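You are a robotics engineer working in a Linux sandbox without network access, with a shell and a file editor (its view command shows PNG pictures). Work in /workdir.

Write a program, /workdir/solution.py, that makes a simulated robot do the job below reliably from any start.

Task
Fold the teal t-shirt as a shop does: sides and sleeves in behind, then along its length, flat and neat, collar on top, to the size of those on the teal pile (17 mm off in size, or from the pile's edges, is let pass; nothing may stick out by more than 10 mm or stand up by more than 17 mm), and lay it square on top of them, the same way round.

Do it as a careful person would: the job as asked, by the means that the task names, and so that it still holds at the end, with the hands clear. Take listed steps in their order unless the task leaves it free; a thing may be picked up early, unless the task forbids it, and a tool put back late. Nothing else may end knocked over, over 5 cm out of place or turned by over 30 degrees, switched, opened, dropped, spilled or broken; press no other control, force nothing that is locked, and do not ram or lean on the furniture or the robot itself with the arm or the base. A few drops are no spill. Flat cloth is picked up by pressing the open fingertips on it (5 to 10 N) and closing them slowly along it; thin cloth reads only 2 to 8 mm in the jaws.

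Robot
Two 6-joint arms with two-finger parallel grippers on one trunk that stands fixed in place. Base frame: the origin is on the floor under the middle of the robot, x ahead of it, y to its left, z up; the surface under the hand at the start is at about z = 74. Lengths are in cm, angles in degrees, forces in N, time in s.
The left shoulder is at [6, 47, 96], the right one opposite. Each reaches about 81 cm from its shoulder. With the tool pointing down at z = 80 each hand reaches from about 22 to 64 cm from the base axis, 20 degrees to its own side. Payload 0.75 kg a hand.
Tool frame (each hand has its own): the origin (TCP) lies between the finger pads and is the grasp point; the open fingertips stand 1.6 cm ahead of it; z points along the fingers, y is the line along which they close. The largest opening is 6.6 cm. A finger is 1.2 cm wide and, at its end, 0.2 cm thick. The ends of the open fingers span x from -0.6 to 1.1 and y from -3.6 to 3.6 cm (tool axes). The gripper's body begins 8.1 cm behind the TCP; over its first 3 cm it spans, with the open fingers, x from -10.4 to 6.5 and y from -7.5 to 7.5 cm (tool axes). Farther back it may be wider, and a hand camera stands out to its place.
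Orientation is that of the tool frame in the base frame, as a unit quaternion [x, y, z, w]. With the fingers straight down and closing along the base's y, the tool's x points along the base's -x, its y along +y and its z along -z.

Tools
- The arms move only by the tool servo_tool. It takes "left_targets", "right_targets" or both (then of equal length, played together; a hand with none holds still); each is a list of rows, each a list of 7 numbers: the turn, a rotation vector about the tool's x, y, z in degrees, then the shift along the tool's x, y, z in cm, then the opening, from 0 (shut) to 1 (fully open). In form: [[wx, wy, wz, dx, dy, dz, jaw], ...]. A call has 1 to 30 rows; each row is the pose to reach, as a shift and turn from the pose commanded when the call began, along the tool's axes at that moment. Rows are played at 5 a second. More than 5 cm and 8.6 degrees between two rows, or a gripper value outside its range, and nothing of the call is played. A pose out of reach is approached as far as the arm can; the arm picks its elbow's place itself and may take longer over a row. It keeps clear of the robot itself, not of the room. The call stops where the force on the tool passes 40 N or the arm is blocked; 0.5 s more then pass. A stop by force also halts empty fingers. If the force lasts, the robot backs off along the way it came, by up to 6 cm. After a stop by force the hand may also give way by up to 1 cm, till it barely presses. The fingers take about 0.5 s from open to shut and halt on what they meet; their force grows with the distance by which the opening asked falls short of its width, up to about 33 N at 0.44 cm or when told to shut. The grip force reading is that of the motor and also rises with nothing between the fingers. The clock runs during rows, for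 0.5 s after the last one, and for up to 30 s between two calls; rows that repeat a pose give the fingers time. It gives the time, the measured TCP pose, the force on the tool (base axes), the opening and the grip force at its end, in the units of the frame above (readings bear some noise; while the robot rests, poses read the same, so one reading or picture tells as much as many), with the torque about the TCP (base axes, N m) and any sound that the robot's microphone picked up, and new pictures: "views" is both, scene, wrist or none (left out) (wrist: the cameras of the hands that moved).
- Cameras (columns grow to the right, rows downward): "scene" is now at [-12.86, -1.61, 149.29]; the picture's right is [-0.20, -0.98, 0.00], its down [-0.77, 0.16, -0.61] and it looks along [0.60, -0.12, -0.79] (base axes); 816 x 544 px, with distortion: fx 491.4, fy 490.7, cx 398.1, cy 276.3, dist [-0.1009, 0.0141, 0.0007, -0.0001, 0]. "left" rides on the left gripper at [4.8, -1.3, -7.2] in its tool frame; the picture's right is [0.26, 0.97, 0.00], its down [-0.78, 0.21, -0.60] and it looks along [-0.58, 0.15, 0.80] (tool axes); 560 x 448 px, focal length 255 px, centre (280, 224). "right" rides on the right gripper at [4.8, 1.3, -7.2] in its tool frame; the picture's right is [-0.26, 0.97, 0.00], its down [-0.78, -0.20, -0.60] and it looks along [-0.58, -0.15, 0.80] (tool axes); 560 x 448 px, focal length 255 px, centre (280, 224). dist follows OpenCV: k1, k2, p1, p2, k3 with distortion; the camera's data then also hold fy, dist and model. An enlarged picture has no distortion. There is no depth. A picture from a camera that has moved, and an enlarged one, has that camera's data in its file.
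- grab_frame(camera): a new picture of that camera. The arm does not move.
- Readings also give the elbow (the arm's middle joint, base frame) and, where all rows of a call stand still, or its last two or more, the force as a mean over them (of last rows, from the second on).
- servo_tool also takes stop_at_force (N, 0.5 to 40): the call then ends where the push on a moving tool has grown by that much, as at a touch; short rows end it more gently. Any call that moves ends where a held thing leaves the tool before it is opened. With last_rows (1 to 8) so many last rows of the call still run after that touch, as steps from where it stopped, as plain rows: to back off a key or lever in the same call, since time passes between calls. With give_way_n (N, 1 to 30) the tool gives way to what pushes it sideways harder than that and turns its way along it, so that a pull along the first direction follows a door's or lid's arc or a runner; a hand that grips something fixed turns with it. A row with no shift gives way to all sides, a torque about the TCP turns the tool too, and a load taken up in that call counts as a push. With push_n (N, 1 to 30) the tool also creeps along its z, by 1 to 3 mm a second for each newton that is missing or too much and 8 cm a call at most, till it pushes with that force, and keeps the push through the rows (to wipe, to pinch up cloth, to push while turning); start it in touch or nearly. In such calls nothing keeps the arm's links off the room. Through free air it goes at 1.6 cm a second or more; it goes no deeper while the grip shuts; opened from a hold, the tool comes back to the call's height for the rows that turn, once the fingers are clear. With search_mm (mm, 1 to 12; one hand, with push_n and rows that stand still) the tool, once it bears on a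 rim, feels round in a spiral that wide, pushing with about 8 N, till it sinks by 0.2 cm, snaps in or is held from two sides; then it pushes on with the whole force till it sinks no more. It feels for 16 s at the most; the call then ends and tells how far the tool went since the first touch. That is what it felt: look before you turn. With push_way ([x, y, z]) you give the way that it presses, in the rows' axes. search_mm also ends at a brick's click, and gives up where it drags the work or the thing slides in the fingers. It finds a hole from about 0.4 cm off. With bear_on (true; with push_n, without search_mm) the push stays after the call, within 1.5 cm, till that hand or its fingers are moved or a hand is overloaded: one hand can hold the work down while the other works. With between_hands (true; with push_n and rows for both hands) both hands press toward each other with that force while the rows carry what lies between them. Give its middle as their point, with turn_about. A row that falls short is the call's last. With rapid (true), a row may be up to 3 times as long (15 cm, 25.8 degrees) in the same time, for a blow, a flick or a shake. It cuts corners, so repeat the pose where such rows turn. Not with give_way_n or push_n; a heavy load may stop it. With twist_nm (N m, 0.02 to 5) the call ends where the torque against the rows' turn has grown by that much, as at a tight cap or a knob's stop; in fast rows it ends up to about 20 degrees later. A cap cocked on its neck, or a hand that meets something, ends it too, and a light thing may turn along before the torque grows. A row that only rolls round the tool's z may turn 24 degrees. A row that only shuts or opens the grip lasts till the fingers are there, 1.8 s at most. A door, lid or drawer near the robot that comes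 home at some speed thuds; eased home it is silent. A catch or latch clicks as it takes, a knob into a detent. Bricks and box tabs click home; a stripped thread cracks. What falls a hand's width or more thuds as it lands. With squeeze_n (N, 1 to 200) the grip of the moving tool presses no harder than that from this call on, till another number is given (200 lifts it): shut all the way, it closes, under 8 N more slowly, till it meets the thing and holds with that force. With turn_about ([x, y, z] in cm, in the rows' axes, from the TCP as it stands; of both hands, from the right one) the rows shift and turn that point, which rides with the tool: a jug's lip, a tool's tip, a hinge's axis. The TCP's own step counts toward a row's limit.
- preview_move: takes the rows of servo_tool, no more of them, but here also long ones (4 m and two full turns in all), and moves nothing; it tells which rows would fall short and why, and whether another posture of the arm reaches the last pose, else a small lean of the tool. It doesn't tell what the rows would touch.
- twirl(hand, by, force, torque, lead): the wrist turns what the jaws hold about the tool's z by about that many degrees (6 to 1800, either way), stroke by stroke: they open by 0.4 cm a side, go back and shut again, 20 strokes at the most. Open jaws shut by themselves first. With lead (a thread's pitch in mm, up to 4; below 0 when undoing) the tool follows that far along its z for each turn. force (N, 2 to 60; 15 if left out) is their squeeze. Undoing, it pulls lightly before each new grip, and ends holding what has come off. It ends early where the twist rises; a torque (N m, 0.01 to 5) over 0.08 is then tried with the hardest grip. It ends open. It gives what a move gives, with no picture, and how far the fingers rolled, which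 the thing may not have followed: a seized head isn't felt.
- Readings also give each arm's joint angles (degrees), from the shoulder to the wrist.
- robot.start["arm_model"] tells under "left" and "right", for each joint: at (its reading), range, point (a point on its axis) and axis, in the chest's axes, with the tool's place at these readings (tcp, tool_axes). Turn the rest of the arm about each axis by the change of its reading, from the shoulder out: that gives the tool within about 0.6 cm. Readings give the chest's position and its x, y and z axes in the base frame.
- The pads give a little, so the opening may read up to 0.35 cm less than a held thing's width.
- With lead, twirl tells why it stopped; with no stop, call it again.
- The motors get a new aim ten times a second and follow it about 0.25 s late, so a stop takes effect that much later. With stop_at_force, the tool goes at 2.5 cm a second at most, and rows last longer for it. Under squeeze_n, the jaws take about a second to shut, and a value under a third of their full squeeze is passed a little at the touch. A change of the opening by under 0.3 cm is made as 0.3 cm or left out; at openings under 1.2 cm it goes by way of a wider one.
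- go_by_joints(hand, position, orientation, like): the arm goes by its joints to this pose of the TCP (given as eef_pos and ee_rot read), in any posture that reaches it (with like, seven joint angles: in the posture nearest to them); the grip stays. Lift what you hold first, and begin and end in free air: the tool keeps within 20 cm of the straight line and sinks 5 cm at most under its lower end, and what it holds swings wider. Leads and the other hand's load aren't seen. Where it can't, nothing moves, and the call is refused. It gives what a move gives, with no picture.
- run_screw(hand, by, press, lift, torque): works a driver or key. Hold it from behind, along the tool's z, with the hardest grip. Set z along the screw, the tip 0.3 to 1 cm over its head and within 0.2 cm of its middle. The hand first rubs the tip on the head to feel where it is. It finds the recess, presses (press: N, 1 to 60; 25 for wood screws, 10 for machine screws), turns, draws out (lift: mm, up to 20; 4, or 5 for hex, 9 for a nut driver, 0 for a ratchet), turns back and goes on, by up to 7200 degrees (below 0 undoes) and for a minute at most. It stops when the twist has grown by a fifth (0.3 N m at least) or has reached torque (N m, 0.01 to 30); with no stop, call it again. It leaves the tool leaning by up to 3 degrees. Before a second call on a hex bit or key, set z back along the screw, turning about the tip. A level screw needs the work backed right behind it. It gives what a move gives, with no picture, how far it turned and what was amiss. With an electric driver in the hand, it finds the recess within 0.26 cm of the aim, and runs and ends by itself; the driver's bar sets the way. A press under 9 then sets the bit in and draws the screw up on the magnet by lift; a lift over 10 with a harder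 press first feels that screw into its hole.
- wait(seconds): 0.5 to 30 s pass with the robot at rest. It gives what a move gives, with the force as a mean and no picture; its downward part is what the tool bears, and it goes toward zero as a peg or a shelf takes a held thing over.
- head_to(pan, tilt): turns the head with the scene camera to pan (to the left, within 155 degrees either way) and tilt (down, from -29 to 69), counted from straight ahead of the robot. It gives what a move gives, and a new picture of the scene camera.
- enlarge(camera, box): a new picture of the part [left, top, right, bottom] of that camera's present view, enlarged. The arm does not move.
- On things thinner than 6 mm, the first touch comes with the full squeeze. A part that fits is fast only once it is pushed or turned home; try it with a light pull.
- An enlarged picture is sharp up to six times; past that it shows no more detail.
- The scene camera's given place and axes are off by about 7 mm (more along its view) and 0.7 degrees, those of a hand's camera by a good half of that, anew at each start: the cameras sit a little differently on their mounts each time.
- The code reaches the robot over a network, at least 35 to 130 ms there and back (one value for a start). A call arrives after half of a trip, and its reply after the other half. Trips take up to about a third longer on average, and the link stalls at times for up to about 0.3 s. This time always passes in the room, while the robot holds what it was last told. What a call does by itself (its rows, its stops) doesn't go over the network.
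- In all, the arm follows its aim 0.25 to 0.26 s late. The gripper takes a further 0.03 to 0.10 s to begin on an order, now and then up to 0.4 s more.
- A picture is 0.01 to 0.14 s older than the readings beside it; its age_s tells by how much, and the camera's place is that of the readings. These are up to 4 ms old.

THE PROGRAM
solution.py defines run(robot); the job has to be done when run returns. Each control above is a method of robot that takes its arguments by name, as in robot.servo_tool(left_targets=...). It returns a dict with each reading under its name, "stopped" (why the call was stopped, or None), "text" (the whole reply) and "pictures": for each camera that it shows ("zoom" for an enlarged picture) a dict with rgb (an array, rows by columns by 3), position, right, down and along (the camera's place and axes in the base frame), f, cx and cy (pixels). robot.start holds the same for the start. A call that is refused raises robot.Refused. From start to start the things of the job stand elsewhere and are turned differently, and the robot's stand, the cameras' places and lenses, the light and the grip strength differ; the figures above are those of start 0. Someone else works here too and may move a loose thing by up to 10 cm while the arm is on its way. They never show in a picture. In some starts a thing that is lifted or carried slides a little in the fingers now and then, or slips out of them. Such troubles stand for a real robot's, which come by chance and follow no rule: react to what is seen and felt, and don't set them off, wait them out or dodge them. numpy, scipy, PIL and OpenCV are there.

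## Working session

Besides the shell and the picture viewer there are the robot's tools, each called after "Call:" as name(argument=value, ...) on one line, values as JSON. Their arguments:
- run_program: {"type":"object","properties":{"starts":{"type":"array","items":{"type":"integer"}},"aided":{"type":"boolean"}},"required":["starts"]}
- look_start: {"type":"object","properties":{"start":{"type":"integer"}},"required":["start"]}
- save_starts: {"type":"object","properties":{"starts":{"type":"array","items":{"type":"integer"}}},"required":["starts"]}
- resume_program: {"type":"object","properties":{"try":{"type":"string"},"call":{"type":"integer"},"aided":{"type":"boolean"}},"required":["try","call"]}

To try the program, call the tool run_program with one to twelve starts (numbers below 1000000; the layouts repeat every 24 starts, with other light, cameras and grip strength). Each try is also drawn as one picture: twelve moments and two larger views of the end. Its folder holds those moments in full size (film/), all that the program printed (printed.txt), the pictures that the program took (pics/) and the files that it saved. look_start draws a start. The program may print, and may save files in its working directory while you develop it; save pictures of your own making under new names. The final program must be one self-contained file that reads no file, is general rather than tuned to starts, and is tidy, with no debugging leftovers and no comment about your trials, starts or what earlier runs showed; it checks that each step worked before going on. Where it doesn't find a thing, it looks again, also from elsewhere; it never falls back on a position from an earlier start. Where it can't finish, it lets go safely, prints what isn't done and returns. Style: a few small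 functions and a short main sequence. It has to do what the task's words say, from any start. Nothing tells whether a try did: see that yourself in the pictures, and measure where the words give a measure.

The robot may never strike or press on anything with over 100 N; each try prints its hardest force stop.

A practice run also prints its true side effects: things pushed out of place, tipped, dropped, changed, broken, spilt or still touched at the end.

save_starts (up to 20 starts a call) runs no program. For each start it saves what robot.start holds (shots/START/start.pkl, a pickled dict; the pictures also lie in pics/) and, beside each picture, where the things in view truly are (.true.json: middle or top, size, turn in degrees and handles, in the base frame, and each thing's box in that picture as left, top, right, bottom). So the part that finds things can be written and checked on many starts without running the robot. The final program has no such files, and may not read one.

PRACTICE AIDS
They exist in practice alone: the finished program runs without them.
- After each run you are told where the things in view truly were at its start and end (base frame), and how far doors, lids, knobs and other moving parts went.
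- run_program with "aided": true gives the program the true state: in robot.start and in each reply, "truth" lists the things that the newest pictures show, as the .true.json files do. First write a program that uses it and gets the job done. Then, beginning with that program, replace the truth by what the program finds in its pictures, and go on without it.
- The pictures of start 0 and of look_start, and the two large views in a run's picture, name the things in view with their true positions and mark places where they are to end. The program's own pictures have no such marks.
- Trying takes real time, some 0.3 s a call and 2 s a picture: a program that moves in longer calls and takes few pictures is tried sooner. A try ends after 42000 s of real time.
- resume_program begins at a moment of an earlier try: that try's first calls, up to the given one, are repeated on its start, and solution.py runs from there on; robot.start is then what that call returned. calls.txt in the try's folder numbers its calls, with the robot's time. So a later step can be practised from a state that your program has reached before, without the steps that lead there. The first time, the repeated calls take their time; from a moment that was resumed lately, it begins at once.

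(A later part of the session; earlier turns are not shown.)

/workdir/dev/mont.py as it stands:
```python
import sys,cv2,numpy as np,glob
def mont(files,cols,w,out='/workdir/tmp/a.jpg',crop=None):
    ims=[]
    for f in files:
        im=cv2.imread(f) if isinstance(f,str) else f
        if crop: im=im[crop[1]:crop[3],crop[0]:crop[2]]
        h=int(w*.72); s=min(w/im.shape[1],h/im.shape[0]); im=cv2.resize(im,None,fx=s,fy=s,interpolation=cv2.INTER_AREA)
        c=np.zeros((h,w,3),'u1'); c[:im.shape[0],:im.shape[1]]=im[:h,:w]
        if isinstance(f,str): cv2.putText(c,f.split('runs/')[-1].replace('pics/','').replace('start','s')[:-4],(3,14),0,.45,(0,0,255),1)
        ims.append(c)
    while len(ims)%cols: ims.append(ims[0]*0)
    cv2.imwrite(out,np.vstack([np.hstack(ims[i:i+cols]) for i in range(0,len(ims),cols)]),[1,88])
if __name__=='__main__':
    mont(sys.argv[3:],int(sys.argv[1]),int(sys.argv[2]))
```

```bash
cd /workdir; for d in runs/030_*; do echo $d; grep -E "TWIST|STOP|TROUBLE" $d/log.txt | cut -c1-150; done; grep -v "pile?" runs/030_start3/log.txt | sed -n 14,90p | cut -c1-150
```

```text
runs/030_start10
[163|50] TWIST 12 -40 4 0 got -32 shift [0.57 0.13] area 395 0.89
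[237|68] TWIST 12 40 4 1 got 34 shift [ 0.32 -0.57] area 399 0.92
[321|86] TWIST 18 -40 4 1 got -35 shift [-0.4  -0.22] area 397 0.89
[390|105] TWIST 18 60 4 1 got 51 shift [ 0.3  -0.65] area 406 0.92
[454|124] TWIST 18 -60 3 1 got -42 shift [0.29 0.15] area 395 0.89
[514|140] TWIST 18 40 4 0 got 37 shift [ 0.11 -0.94] area 403 0.92
runs/030_start16
[166|52] TWIST 12 -40 4 0 got -34 shift [0.25 0.38] area 397 0.92
[240|71] TWIST 12 40 4 1 got 34 shift [0.72 0.03] area 411 0.91
[323|89] TWIST 18 -40 4 1 got -33 shift [0.61 0.42] area 399 0.92
[400|108] TWIST 18 60 4 1 got 50 shift [ 0.89 -0.5 ] area 417 0.91
[474|129] TWIST 18 -60 3 1 got -38 shift [0.07 0.57] area 403 0.92
[541|147] TWIST 18 40 4 0 got 34 shift [ 0.73 -0.5 ] area 416 0.91
runs/030_start17
[162|52] TWIST 12 -40 4 0 got -36 shift [-0.17  0.22] area 400 0.88
[241|70] TWIST 12 40 4 1 got 35 shift [ 0.27 -0.64] area 407 0.92
[326|89] TWIST 18 -40 4 1 got -34 shift [0.32 0.41] area 400 0.89
[405|109] TWIST 18 60 4 1 got 51 shift [ 0.66 -1.22] area 415 0.92
[462|127] TWIST 18 -60 3 1 got -42 shift [0.47 0.09] area 400 0.90
[528|143] TWIST 18 40 4 0 got 36 shift [-0.17 -0.99] area 414 0.92
runs/030_start19
[163|52] TWIST 12 -40 4 0 got -35 shift [0.38 0.44] area 407 0.90
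[236|71] TWIST 12 40 4 1 got 32 shift [ 0.3  -0.22] area 419 0.92
[278|82] STOP
[293|85] TWIST 18 -40 4 1 got -16 shift [ 0.22 -7.11] area 417 0.91
[381|104] TWIST 18 60 4 1 got 40 shift [ 0.29 -0.3 ] area 434 0.91
[441|124] TWIST 18 -60 3 1 got -42 shift [-0.09 -0.06] area 418 0.92
[500|140] TWIST 18 40 4 0 got 34 shift [ 0.56 -0.2 ] area 433 0.91
runs/030_start2
[174|53] TWIST 12 -40 4 0 got -30 shift [1.01 0.72] area 385 0.91
[251|72] TWIST 12 40 4 1 got 29 shift [ 0.61 -0.67] area 395 0.92
[338|91] TWIST 18 -40 4 1 got -34 shift [0.46 0.16] area 384 0.90
[408|110] TWIST 18 60 4 1 got 42 shift [ 0.99 -0.84] area 398 0.93
[477|129] TWIST 18 -60 3 1 got -37 shift [0.23 0.6 ] area 385 0.91
[545|147] TWIST 18 40 4 0 got 35 shift [ 0.65 -0.82] area 397 0.93
runs/030_start21
[167|51] TWIST 12 -40 4 0 got -34 shift [0.47 0.26] area 390 0.89
[236|68] TWIST 12 40 4 1 got 33 shift [ 0.54 -0.04] area 399 0.92
[321|86] TWIST 18 -40 4 1 got -31 shift [0.61 0.3 ] area 389 0.89
[400|105] TWIST 18 60 4 1 got 48 shift [ 0.78 -0.76] area 406 0.91
[457|123] TWIST 18 -60 3 1 got -44 shift [-0.45  0.23] area 387 0.90
[519|139] TWIST 18 40 4 0 got 37 shift [ 0.27 -0.38] area 403 0.92
runs/030_start3
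[154|49] TWIST 12 -40 4 0 got -33 shift [0.37 0.41] area 396 0.89
[217|66] TWIST 12 40 4 1 got 35 shift [0.2  0.04] area 409 0.92
[297|83] TWIST 18 -40 4 1 got -31 shift [0.37 0.75] area 398 0.90
[379|100] TWIST 18 60 4 1 got 51 shift [ 0.24 -0.52] area 420 0.91
[434|117] TWIST 18 -60 3 1 got -47 shift [-0.11  0.95] area 400 0.91
[490|133] TWIST 18 40 4 0 got 32 shift [ 0.46 -0.67] area 415 0.92
runs/030_start9
[168|53] TWIST 12 -40 4 0 got -33 shift [-0.29  0.56] area 400 0.92
[245|71] TWIST 12 40 4 1 got 32 shift [0.75 0.14] area 410 0.91
[333|90] TWIST 18 -40 4 1 got -31 shift [-0.05  0.34] area 400 0.93
[403|110] TWIST 18 60 4 1 got 52 shift [ 0.44 -0.11] area 419 0.91
[470|130] TWIST 18 -60 3 1 got -39 shift [-0.04  0.7 ] area 406 0.91
[530|146] TWIST 18 40 4 0 got 32 shift [0.88 0.18] area 416 0.92
[96|34] cal [-0.11  0.25 -0.61 -0.47 -0.35  0.15  0.04 -0.51 -0.02 -0.12  0.25 -0.  ] [0.19 0.11 0.08 0.06 0.07 0.28 0.05 0.16 0.25]
[97|34] home [ 48.52 -42.89] -21.689071655273438 [-0.11  0.25 -0.61 -0.47 -0.35  0.15  0.04 -0.51 -0.02 -0.12  0.25 -0.  ]
  t=36.1 | r [ 48.5 -42.9  12.2] e[ 0.2 -0.1  0.8] lean0 F[1 0 2] T[0.   0.08 0.  ] o6.60 g0
  t=37.3 | r [ 48.5 -42.9   6. ] e[0.1 0.1 0.6] lean0 F[ 1 -1  2] T[-0.07  0.15  0.02] o6.60 g0
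  t=38.3 | r [ 48.4 -43.    3.1] e[0.3 0.2 0.7] lean0 F[ 0 -2  6] T[-0.17  0.12 -0.03] o6.60 g0
  t=39.0 | r [ 48.4 -43.    2.6] e[0.3 0.2 1. ] lean0 F[-2  0 11] T[-0.35  0.14 -0.16] o6.58 g0
[110|39]    lever 2.4 F 11 Tz -16 [0. 0. 0.]
  t=40.2 | r [ 45.1 -44.9   2.6] e[1.2 1.  1.1] lean0 F[ 9  5 13] T[-0.41  0.02  0.18] o6.54 g0
[116|40]    lever 3.0 F 13 Tz 18 [0. 0. 0.]
  t=41.4 | r [ 45.1 -48.9   2.6] e[0.6 1.1 1.1] lean0 F[-3  4 14] T[-0.39 -0.08  0.02] o6.53 g0
[121|41]    lever 3.4 F 14 Tz 2 [0. 0. 0.]
  t=42.6 | r [ 48.5 -50.9   2.7] e[0.2 0.8 1. ] lean0 F[-9  4 18] T[-0.55  0.09 -0.13] o6.53 g0
[125|43]    lever 3.5 F 18 Tz -13 [0. 0. 0.]
  t=43.7 | r [ 52.  -48.9   2.8] e[ 0.2 -0.3  0.8] lean0 F[-8 -4 12] T[-0.42  0.09 -0.08] o6.60 g0
[131|44]    lever 3.1 F 12 Tz -8 [0. 0. 0.]
  t=44.9 | r [ 52.  -44.9   2.8] e[ 0.7 -0.4  0.8] lean0 F[ 6 -4  8] T[-0.33  0.2   0.06] o6.60 g0
[136|45]    lever 3.6 F 8 Tz 6 [0. 0. 0.]
  t=46.1 | r [ 48.5 -42.9   2.7] e[ 1.2 -0.   1. ] lean0 F[ 7 -1  8] T[-0.19  0.22  0.08] o6.59 g0
[141|46]    lever 3.2 F 8 Tz 8 [0. 0. 0.]
  t=47.1 | r [ 48.5 -42.9   9.7] e[-0.6  0.2 -1.7] lean0 F[ 0 -1 -3] T[-0.01 -0.11 -0.01] o6.60 g0
  t=48.8 | r [ 24. -64.  38.] e[ 0.5 -0.3 -1.3] lean0 F[ 0  0 -2] T[ 0.   -0.11 -0.04] o6.60 g0
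[154|49] TWIST 12 -40 4 0 got -33 shift [0.37 0.41] area 396 0.89
  t=51.1 | r [ 48.9 -42.5  12.2] e[ 0.1 -0.   0.7] lean0 F[ 1 -1  1] T[-0.04  0.05  0.02] o6.60 g0
  t=52.3 | r [ 48.9 -42.5   6. ] e[ 0.3 -0.   0.4] lean0 F[1 0 2] T[-0.03  0.11  0.05] o6.60 g0
  t=53.2 | r [ 48.5 -42.5   3.3] e[0.3 0.  0.7] lean0 F[0 0 6] T[-0.16  0.18 -0.02] o6.60 g0
  t=54.1 | r [ 48.5 -42.5   2.8] e[0.3 0.1 0.9] lean0 F[-1 -1 12] T[-0.3   0.35 -0.05] o6.60 g0
[170|54]    lever 3.1 F 12 Tz -5 [0. 0. 0.]
  t=54.9 | r [ 48.9 -42.5   2.8] e[0.1 0.  0.8] lean2 F[-9 -2 12] T[-0.35  0.18 -0.11] o6.60 g0
[173|55]    lever 2.5 F 12 Tz -11 [-1.75  0.44 -0.  ]
  t=55.7 | r [ 48.9 -42.5   2.8] e[ 0.1 -0.   0.7] lean3 F[-7 -2 11] T[-0.24  0.1  -0.1 ] o6.60 g0
[176|56]    lever 1.8 F 11 Tz -9 [-3.22  0.8   0.  ]
  t=56.9 | r [ 45.4 -44.5   2.8] e[0.8 1.  0.8] lean4 F[ 6  4 12] T[-0.35  0.19  0.01] o6.54 g0
[181|57]    lever 3.6 F 12 Tz 0 [-4.25  1.06  0.  ]
  t=58.0 | r [ 45.4 -48.5   2.8] e[0.4 1.2 0.9] lean6 F[-4  4 14] T[ 0.62 -0.06 -0.06] o6.60 g0
[185|58]    lever -4.4 F 14 Tz -5 [-6.04  1.29  0.01]
  t=59.2 | r [ 48.9 -50.5   2.8] e[0.1 0.6 0.8] lean4 F[-7  1 11] T[-0.31 -0.01 -0.15] o6.58 g0
[191|59]    lever 2.9 F 11 Tz -14 [-4.24  1.27 -0.01]
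  t=60.4 | r [ 52.4 -48.5   2.8] e[ 0.2 -0.1  0.9] lean6 F[-8 -3 11] T[0.27 0.07 0.07] o6.56 g0
[196|60]    lever -2.8 F 11 Tz 8 [-6.    1.08  0.02]
  t=61.6 | r [ 52.4 -44.5   2.7] e[ 0.7 -0.4  0.8] lean5 F[ 1 -4  8] T[-0.26 -0.17 -0.04] o6.60 g0
[201|62]    lever 3.0 F 8 Tz -4 [-4.34  1.46 -0.02]
  t=62.8 | r [ 48.9 -42.5   2.6] e[1.2 0.2 1. ] lean6 F[10  0 13] T[ 0.37  0.24 -0.15] o6.54 g0
[205|63]    lever -4.1 F 13 Tz -17 [-6.02  0.86  0.02]
  t=63.7 | r [ 48.9 -42.5   9.6] e[-0.5  0.1 -1.7] lean6 F[-1  0 -3] T[ 0.04 -0.08  0.02] o6.60 g0
  t=65.5 | r [ 24. -64.  38.] e[ 0.3  0.2 -1.1] lean0 F[ 0 -1 -3] T[-0.11 -0.02  0.01] o6.60 g0
[217|66] TWIST 12 40 4 1 got 35 shift [0.2  0.04] area 409 0.92
  t=67.8 | r [ 49.1 -42.4  12.2] e[0.3 0.1 0.6] lean0 F[1 0 2] T[-0.04  0.12  0.01] o6.60 g0
  t=68.9 | r [ 49.1 -42.4   6. ] e[0.3 0.1 0.4] lean0 F[1 0 2] T[-0.07  0.11  0.  ] o6.60 g0
  t=69.9 | r [ 48.8 -42.5   2.9] e[0.4 0.2 0.8] lean0 F[ 0 -2  8] T[-0.27  0.09 -0.1 ] o6.60 g0
  t=70.7 | r [ 48.8 -42.5   2.4] e[0.4 0.1 1.2] lean0 F[-3 -1 12] T[-0.36  0.13 -0.12] o6.57 g0
  t=71.4 | r [ 48.8 -42.5   2. ] e[0.6 0.1 1.6] lean0 F[-7 -2 21] T[-0.66  0.18 -0.23] o6.56 g0
[236|71]    lever 2.5 F 21 Tz -23 [0. 0. 0.]
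  t=72.3 | r [ 49.1 -42.4   2. ] e[0.4 0.1 1.5] lean2 F[-8 -2 20] T[-0.65  0.08 -0.22] o6.58 g0
[241|72]    lever 2.9 F 20 Tz -22 [-1.36 -0.66 -0.  ]
  t=73.1 | r [ 49.1 -42.4   2.1] e[0.6 0.1 1.4] lean3 F[-3 -1 19] T[-0.6   0.1  -0.23] o6.58 g0
[244|73]    lever 2.6 F 19 Tz -23 [-2.94 -1.44 -0.  ]
  t=74.2 | r [ 45.6 -44.4   2.1] e[1.4 1.1 1.3] lean5 F[ 8  6 17] T[ 0.59  0.27 -0.13] o6.60 g0
[251|74]    lever -3.8 F 17 Tz -14 [-4.34 -2.12 -0.  ]
  t=75.4 | r [ 45.6 -48.4   2.1] e[1.1 1.4 1.5] lean3 F[-3  7 19] T[-0.43 -0.08  0.09] o6.50 g0
[257|75]    lever 2.8 F 19 Tz 9 [-2.65 -1.53  0.01]
  t=76.6 | r [ 49.1 -50.4   2.1] e[0.5 1.  1.4] lean5 F[-11   4  20] T[0.31 0.19 0.12] o6.58 g0
[264|77]    lever -1.3 F 20 Tz 13 [-4.29 -1.9  -0.  ]
  t=77.8 | r [ 52.5 -48.4   2.2] e[ 0.4 -0.4  1.3] lean4 F[-8 -4 16] T[-0.51  0.06 -0.09] o6.60 g0
[270|78]    lever 2.7 F 16 Tz -8 [-3.5  -1.81  0.01]
  t=79.0 | r [ 52.5 -44.4   2.1] e[ 1.  -0.6  1.4] lean5 F[ 4 -6 18] T[-0.41  0.22  0.03] o6.60 g0
[276|79]    lever 1.9 F 18 Tz 3 [-5.1  -1.8  -0.02]
  t=80.1 | r [ 49.1 -42.4   2.1] e[1.5 0.2 1.4] lean6 F[11 -2 15] T[-0.1   0.17  0.  ] o6.59 g0
[284|80]    lever 0.9 F 15 Tz -2 [-6.21 -1.65 -0.04]
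  t=81.1 | r [ 49.1 -42.4   9.1] e[-0.6  0.4 -1.7] lean6 F[ 1  0 -2] T[ 0.   -0.12  0.  ] o6.60 g0
  t=82.9 | r [ 24. -64.  38.] e[ 0.4  0.1 -1.2] lean0 F[ 1  0 -3] T[-0.05 -0.06 -0.01] o6.60 g0
[297|83] TWIST 18 -40 4 1 got -31 shift [0.37 0.75] area 398 0.90
  t=85.1 | r [ 49.4 -41.7  12.2] e[0.3 0.2 0.7] lean0 F[1 1 2] T[-0.05  0.07  0.02] o6.60 g0
  t=86.3 | r [ 49.4 -41.7   6. ] e[0.3 0.2 0.6] lean0 F[1 1 2] T[-0.02  0.12  0.02] o6.60 g0
  t=87.2 | r [ 49.2 -41.9   2.7] e[0.4 0.4 1. ] lean0 F[ 0  0 12] T[-0.27  0.32 -0.11] o6.60 g0
  t=88.0 | r [ 49.2 -41.9   2.3] e[0.4 0.4 1.4] lean0 F[-3  0 15] T[-0.43  0.48 -0.1 ] o6.60 g0
  t=88.8 | r [ 49.2 -41.9   1.9] e[0.5 0.4 1.7] lean0 F[-8 -1 22] T[-0.65  0.75 -0.15] o6.60 g0
[318|89]    lever 3.7 F 22 Tz -15 [0. 0. 0.]
```

```bash
cd /workdir; for s in 16 17 19 21; do echo == $s; grep -B4 -i "stopped\|force on" runs/030_start$s/log.txt | cut -c1-220 | head -8; done; ls runs/027_start6[2-9] runs/027_start7* | grep -E "z_.*png|027_" | tr '\n' ' '
```

```text
== 16
[400|108]   pile? [ 43.63 -30.92] [ 22.49 416.85   0.91]
[400|108] TWIST 18 60 4 1 got 50 shift [ 0.89 -0.5 ] area 417 0.91
  t=110.8 | r [ 43.6 -30.9  12.2] e[0.6 0.1 0.9] lean0 F[1 0 2] T[-0.02  0.09  0.01] o6.60 g0
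  t=112.0 | r [ 43.6 -30.9   6. ] e[0.5 0.3 0.7] lean0 F[1 1 2] T[-0.1   0.13  0.01] o6.60 g0
  t=113.3 | r [ 43.2 -31.3   2.7] e[0.6 0.5 1.2] lean0 F[0 1 2] T[ 0.05 -0.27  0.04] o6.60 g0 stops so far: 1, the hardest at 40 N stopped in row 2 (right hand): the force on the tool passed its limit at 40 N (the readin
== 17
[326|89]   pile? [ 48.21 -25.4 ] [-48.97 400.24   0.89]
[326|89] TWIST 18 -40 4 1 got -34 shift [0.32 0.41] area 400 0.89
  t=91.1 | r [ 48.2 -25.4  12.2] e[-0.1  0.4  1. ] lean0 F[1 0 1] T[-0.02  0.15 -0.01] o6.61 g0
  t=92.4 | r [ 48.2 -25.4   6. ] e[0.1 0.5 0.8] lean0 F[1 2 2] T[-0.08  0.09 -0.01] o6.61 g0
  t=93.6 | r [ 48.1 -25.9   2.4] e[0.1 0.7 1.4] lean0 F[1 0 1] T[ 0.   -0.15  0.04] o6.58 g0 stops so far: 1, the hardest at 40 N stopped in row 2 (right hand): the force on the tool passed its limit at 40 N (the reading
== 19
  t=79.2 | r [ 41.1 -31.8   2.3] e[1.2 1.1 1.2] lean2 F[ 8  4 11] T[-0.41 -0.09  0.16] o6.59 g0
[261|79]    lever 3.2 F 11 Tz 16 [-1.13 -1.1  -0.  ]
  t=80.4 | r [ 41.1 -35.8   2.1] e[0.9 1.4 1.3] lean3 F[ 0  8 15] T[0.62 0.37 0.01] o6.60 g0
[268|80]    lever -4.1 F 15 Tz 1 [-2.56 -2.19 -0.  ]
  t=82.1 | r [ 44.6 -37.8   2.1] e[0.5 0.9 1.5] lean2 F[0 2 9] T[-0.39  0.19 -0.1 ] o6.57 g0 stops so far: 1, the hardest at 40 N stopped in row 3 (right hand): the force on the tool passed its limit at 40 N (the reading
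== 21
  t=90.8 | r [ 43.4 -44.9   2.9] e[0.4 0.2 0.8] lean0 F[0 1 8] T[-0.22  0.29  0.  ] o6.59 g0
  t=91.6 | r [ 43.4 -44.9   2.5] e[0.4 0.1 1. ] lean0 F[-4  0 14] T[-0.36  0.48 -0.11] o6.59 g0
  t=92.6 | r [ 43.4 -44.9   2.2] e[0.4 0.2 1.3] lean0 F[-5  1 20] T[-0.5   0.67 -0.11] o6.59 g0
[343|93]    lever 3.5 F 20 Tz -11 [0. 0. 0.]
  t=93.8 | r [ 43.8 -44.8   2.2] e[0.1 0.1 1.2] lean2 F[-1  0  6] T[ 0.19 -0.16  0.1 ] o6.59 g0 stops so far: 1, the hardest at 40 N stopped in row 1 (right hand): the force on the tool passed its limit at 40 N (the read
runs/027_start62: 11_z_strip.png 13_z_station.png 16_z_drawn.png 18_z_laid.png 20_z_laid.png runs/027_start63: runs/027_start64: runs/027_start65: 11_z_strip.png 13_z_station.png 16_z_drawn.png 18_z_laid.png 20_z_laid.png 22_z_laid.png runs/027_start66: 11_z_strip.png runs/027_start67: runs/027_start68: 19_z_strip.png runs/027_start69: 11_z_strip.png runs/027_start70: 15_z_strip.png runs/027_start71: runs/027_start73: runs/027_start74: 18_z_laid.png 
```

```bash
cd /workdir; python3 dev/mont.py 4 480 $(ls runs/027_*/*z_strip.png)
```

```text
(no output)
```

View /workdir/tmp/a.jpg

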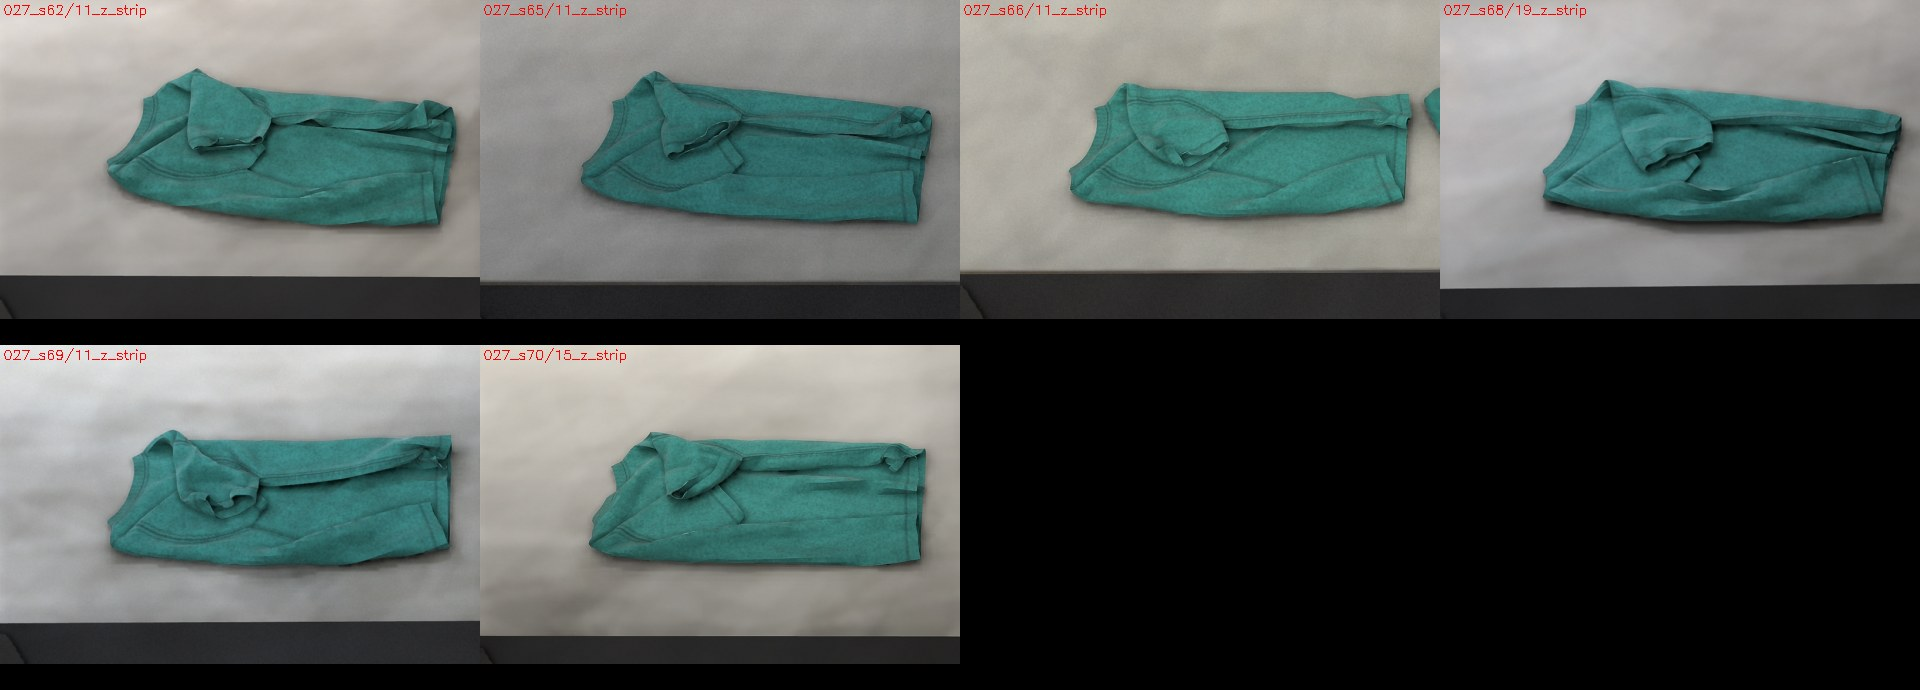

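```bash
cd /workdir; grep -h "passed its limit" runs/030_start*/log.txt | cut -c90-700; python3 dev/mont.py 4 480 $(ls runs/027_start62/*z_{station,drawn,laid}.png runs/027_start65/*z_{station,drawn}.png runs/027_start65/{18,22}_z_laid.png) $(ls runs/026_start54/*z_*.png | head -8)
```

```text
0 g0 stops so far: 1, the hardest at 40 N stopped in row 2 (right hand): the force on the tool passed its limit at 40 N (the readings are from after the stop); the commanded pose is now the measured one
 g0 stops so far: 1, the hardest at 40 N stopped in row 2 (right hand): the force on the tool passed its limit at 40 N (the readings are from after the stop); the commanded pose is now the measured one
 g0 stops so far: 1, the hardest at 40 N stopped in row 3 (right hand): the force on the tool passed its limit at 40 N (the readings are from after the stop); the commanded pose is now the measured one
.59 g0 stops so far: 1, the hardest at 40 N stopped in row 1 (right hand): the force on the tool passed its limit at 40 N (the readings are from after the stop); the commanded pose is now the measured one
```

View /workdir/tmp/a.jpg

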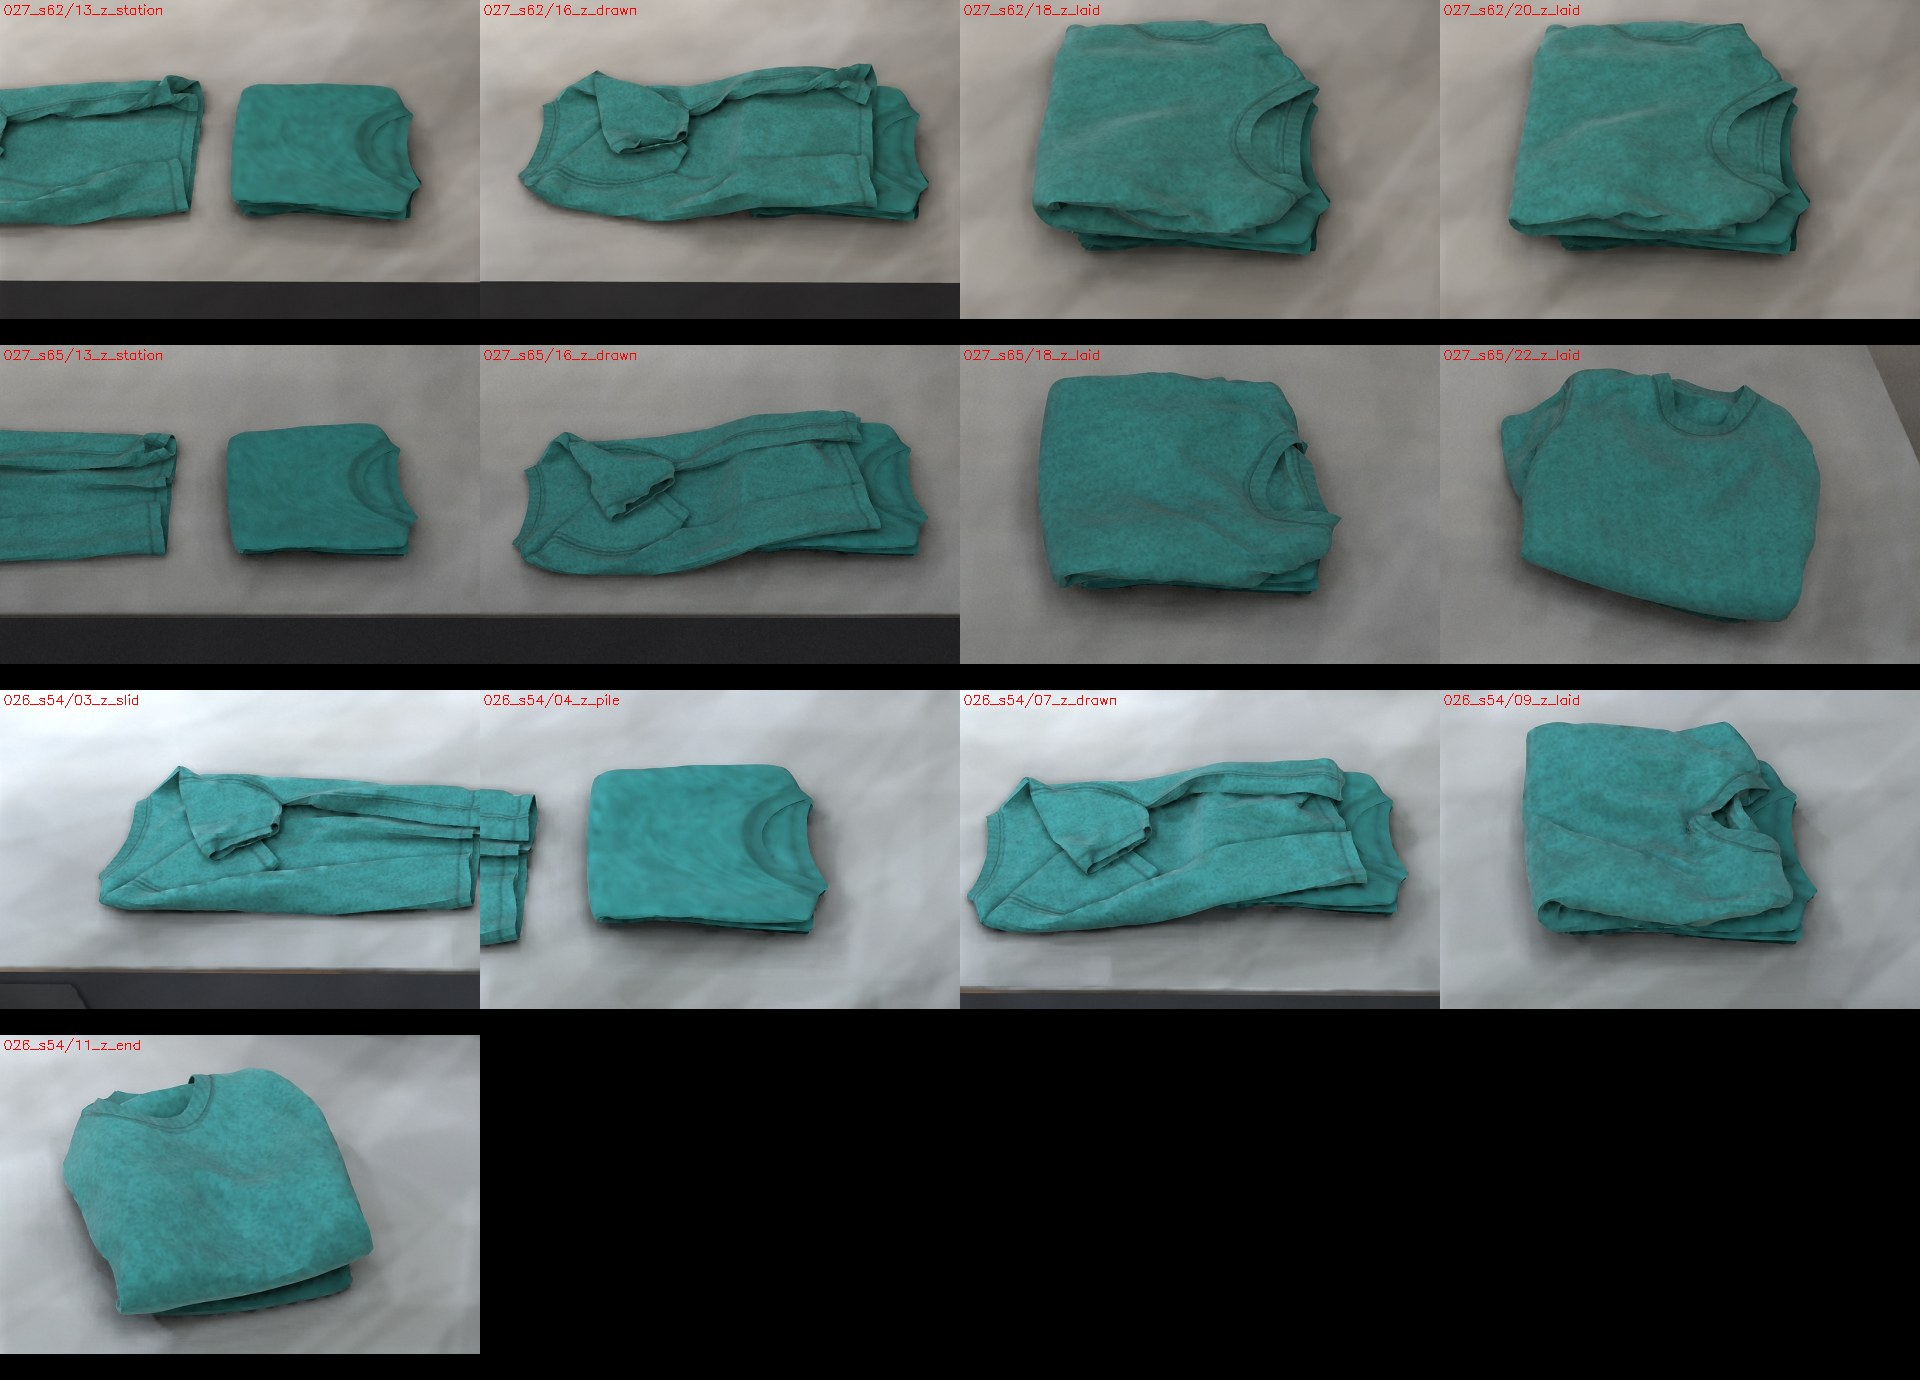

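```bash
cd /workdir; cat dev/gridview.py | head -40; ls runs/027_start69; grep -v "^  t=" runs/027_start69/log.txt | cut -c1-260 | sed -n 1,60p
```

```text
import sys,cv2,numpy as np,pickle
sys.path.insert(0,'/workdir/dev')
from core import *
def gridview(f,x=(22,72),y=(-10,52),z=1.5,marks=True):
    im=cv2.imread(f) if isinstance(f,str) else f.copy()
    a=to_map((x[1],y[1])).astype(int); b=to_map((x[0],y[0])).astype(int)
    im=cv2.resize(im[a[1]:b[1],a[0]:b[0]],None,fx=z,fy=z,interpolation=cv2.INTER_CUBIC)
    P=lambda xy: tuple(np.int32(np.round((to_map(xy)-a)*z)).tolist())
    for X in range(int(np.ceil(x[0]/5)*5),x[1]+1,5):
        cv2.putText(im,str(X),(2,P((X,0))[1]+4),0,.4,(0,0,0),1)
        for Y in range(int(np.ceil(y[0]/5)*5),y[1]+1,5): cv2.circle(im,P((X,Y)),1,(0,0,255),-1)
    for Y in range(int(np.ceil(y[0]/5)*5),y[1]+1,5): cv2.putText(im,str(Y),(P((0,Y))[0]-8,12),0,.4,(0,0,0),1)
    if isinstance(f,str):
        cv2.putText(im,f.split('runs/')[-1][:-4],(25,28),0,.45,(0,0,255),1)
        if marks:
            try:
                for t in pickle.load(open(f[:-3]+'pkl','rb')):
                    if isinstance(t,dict) and 'own_corners' in t:
                        for i,c in enumerate(t['own_corners']+[t['neck']]):
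                            cv2.circle(im,P(c[:2]),3,(255,0,255),-1); cv2.putText(im,'0123n'[i],P(c[:2]),0,.5,(255,0,255),1)
            except Exception as e: pass
    return im
def sheet(ims,cols,out='/workdir/tmp/a.jpg'):
    ims=list(ims)
    while len(ims)%cols: ims.append(ims[0]*0)
    cv2.imwrite(out,np.vstack([np.hstack(ims[i:i+cols]) for i in range(0,len(ims),cols)]),[1,88])
01_cal.pkl
02_start.pkl
02_start.png
03_make_room.pkl
03_make_room.png
04_make_room.pkl
04_make_room.png
05_make_room.pkl
05_make_room.png
06_spread.pkl
06_spread.png
07_spread.pkl
07_spread.png
08_fold_sides.pkl
08_fold_sides.png
09_fold_sides.pkl
09_fold_sides.png
10_fold_sides.pkl
10_fold_sides.png
11_z_strip.pkl
11_z_strip.png
12_line_up.pkl
12_line_up.png
13_make_room.pkl
13_make_room.png
14_make_room.pkl
14_make_room.png
15_make_room.pkl
15_make_room.png
16_make_room.pkl
16_make_room.png
calls.txt
film
film.png
log.txt
pics
printed.txt
solution.py
[0|0] variant {'sleeve': 1, 'lenient': True, 'real': 4500}
[70|30] home [ 41.54 -45.69] -28.810787200927734 [ 0.22  0.71 -1.13 -0.18 -0.42 -0.69  0.27  0.53  0.3  -0.26 -0.59 -0.43]
[72|30]   pile? [ 41.53 -45.71] [-28.72 404.82   0.92]
[72|30] look 03_make_room area 343 top_z 80.5
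[666|56]   pile? [43.2  30.06] [-55.01 585.29   0.68]
[666|56]   pile? [ 41.52 -45.7 ] [-28.61 404.91   0.92]
[667|56] look 04_make_room area 614 top_z 78.6
[669|56]   pile? [43.29 30.19] [-57.12 585.49   0.69]
[669|56]   pile? [ 41.52 -45.71] [-28.56 404.88   0.92]
[669|56] pile [ 41.52 -45.71] -28.6 off 7.49 [90.  11.   0.  -2.7]
[687|66] expect [ 49.08 -37.72] -58.3
[689|66]   pile? [43.26 30.17] [-56.31 585.45   0.69]
[689|66]   pile? [ 48.91 -38.82] [-62.43 413.46   0.9 ]
[689|66] pile [ 48.91 -38.82] -62.4 off 5.79 [180.    18.    -0.15  -1.4 ]
[712|75] expect [ 41.65 -22.13] -87.6
[714|75]   pile? [43.18 30.04] [-54.72 585.41   0.69]
[714|75]   pile? [ 42.76 -21.14] [-90.   419.17   0.91]
[714|75] pile [ 42.76 -21.14] -90.0 off 0.24 None
[716|75]   pile? [43.24 30.15] [-56.31 585.45   0.69]
[716|75]   pile? [ 42.72 -21.14] [-90.   418.94   0.91]
[716|75] look 05_make_room area 614 top_z 78.6
[1087|93]   pile? [39.22 29.31] [-99.03 587.74   0.53]
[1087|93]   pile? [ 42.72 -21.14] [-90.   419.25   0.91]
[1087|93] look 06_spread area 616 top_z 79.1
[1439|104] span 45.6531972462031 43.6531972462031
[1774|115] look 07_spread area 886 top_z 78.0
[1774|115] diag [50.32 37.49] 40.70392277156118 0.9390243902439024
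[2038|124] span 36.8962119943389 35.8962119943389
[2324|137]   pile? [45.72 17.65] [-100.7  1067.54    0.69]
[2324|137]   pile? [ 42.76 -21.14] [-90.   419.12   0.91]
[2324|137] look 08_fold_sides area 1120 top_z 77.4
[2324|137] flat [45.46 40.67] [78.04 67.17 73.82  1.    0.93  1.  ] [-5.95 -1.1 ] face 0.036 umin -12.2 True True
[2657|158] span 39.0 38.32124740345784
[2986|175]   pile? [46.37 19.32] [ -92.78 1132.1     0.76]
[2986|175]   pile? [ 42.76 -21.14] [-90.   419.     0.91]
[2986|175] look 09_fold_sides area 1187 top_z 77.1
[2987|175] flat [41.34 42.02] [89.31 90.09 89.05  0.98  1.    0.97] [-0.59 -0.7 ] face 0.009 umin -10.8 True True
[2987|175] first fold [-10.54  -9.63] [ 8.8  9.3  9.7 10.3 10.3 10.4 10.4 10.6 10.5 10.1 10.1]
[3302|195]   pile? [38.29 19.66] [-92.63 776.4    0.88]
[3302|195]   pile? [ 42.76 -21.14] [-90.   419.08   0.91]
[3302|195] look 10_fold_sides area 814 top_z 77.4
[3302|195] strip [39.49 42.07] [88.91 43.85 19.09  0.91] True [ 8.4  8.9  9.2  9.5 10.  10.1 10.1  9.9 10.  10.   9.6  8.9  8.7  8. ] [10.5 10.7  9.4  9.5  9.4  9.3  9.3  9.1  9.3  9.5  9.7  9.6  9.8 10. ]
[3442|209]   pile? [38.   28.71] [-92.02 787.79   0.88]
[3442|209]   pile? [ 42.76 -21.14] [-90.   419.15   0.91]
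[3442|209] look 12_line_up area 826 top_z 77.4
[3442|209] strip [39.04 51.46] [89.35 44.17 19.18  0.87] True [ 8.4  8.9  9.1  9.5  9.8 10.1 10.2  9.8  9.9 10.   9.8  9.1  9.1  8.4] [10.6 10.5  9.3  9.5  9.4  9.4  9.4  9.2  9.3  9.6  9.8  9.7 10.  10.1]
[3445|209]   pile? [38.   28.71] [-92.02 787.81   0.88]
[3445|209]   pile? [ 42.72 -21.14] [-90.   419.05   0.91]
[3445|209] pile [ 42.72 -21.14] -90.0 off 0.18 None
[3447|209]   pile? [38.   28.71] [-92.02 787.97   0.88]
[3447|209]   pile? [ 42.76 -21.14] [-90.   419.26   0.91]
[3447|209] pile [ 42.76 -21.14] -90.0 off 7.86 [180.    11.     0.15   0.  ]
[3475|220] expect [ 44.41 -10.14] -90.0
[3477|220]   pile? [38.   28.71] [-92.02 787.93   0.88]
[3477|220]   pile? [ 44.55 -12.12] [-90.57 469.77   0.88]
[3477|220]   pile? [ 44.55 -12.12] [-90.57 469.77   0.88]
[3484|220]   pile? [38.33 28.93] [-92.02 795.96   0.88]
[3484|220]   pile? [ 44.88 -11.99] [-90.57 475.41   0.88]
[3484|220]   pile? [ 44.88 -11.99] [-90.57 475.41   0.88]
[3491|220]   pile? [37.78 28.49] [-91.89 779.04   0.88]
```

```bash
cd /workdir; python3 - <<'E'
import cv2,glob,numpy as np
rows=[]
for s in (62,65,66,68,69,70):
    fs=sorted(glob.glob(f'runs/027_start{s}/*_fold_sides.png'))[-3:]
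    rows.append(np.hstack([cv2.imread(f)[230:720,100:760] for f in fs]))
cv2.imwrite('tmp/a.jpg',cv2.resize(np.vstack(rows[:3]),None,fx=.95,fy=.95)); cv2.imwrite('tmp/b.jpg',cv2.resize(np.vstack(rows[3:]),None,fx=.95,fy=.95))
E
```

```text
(no output)
```

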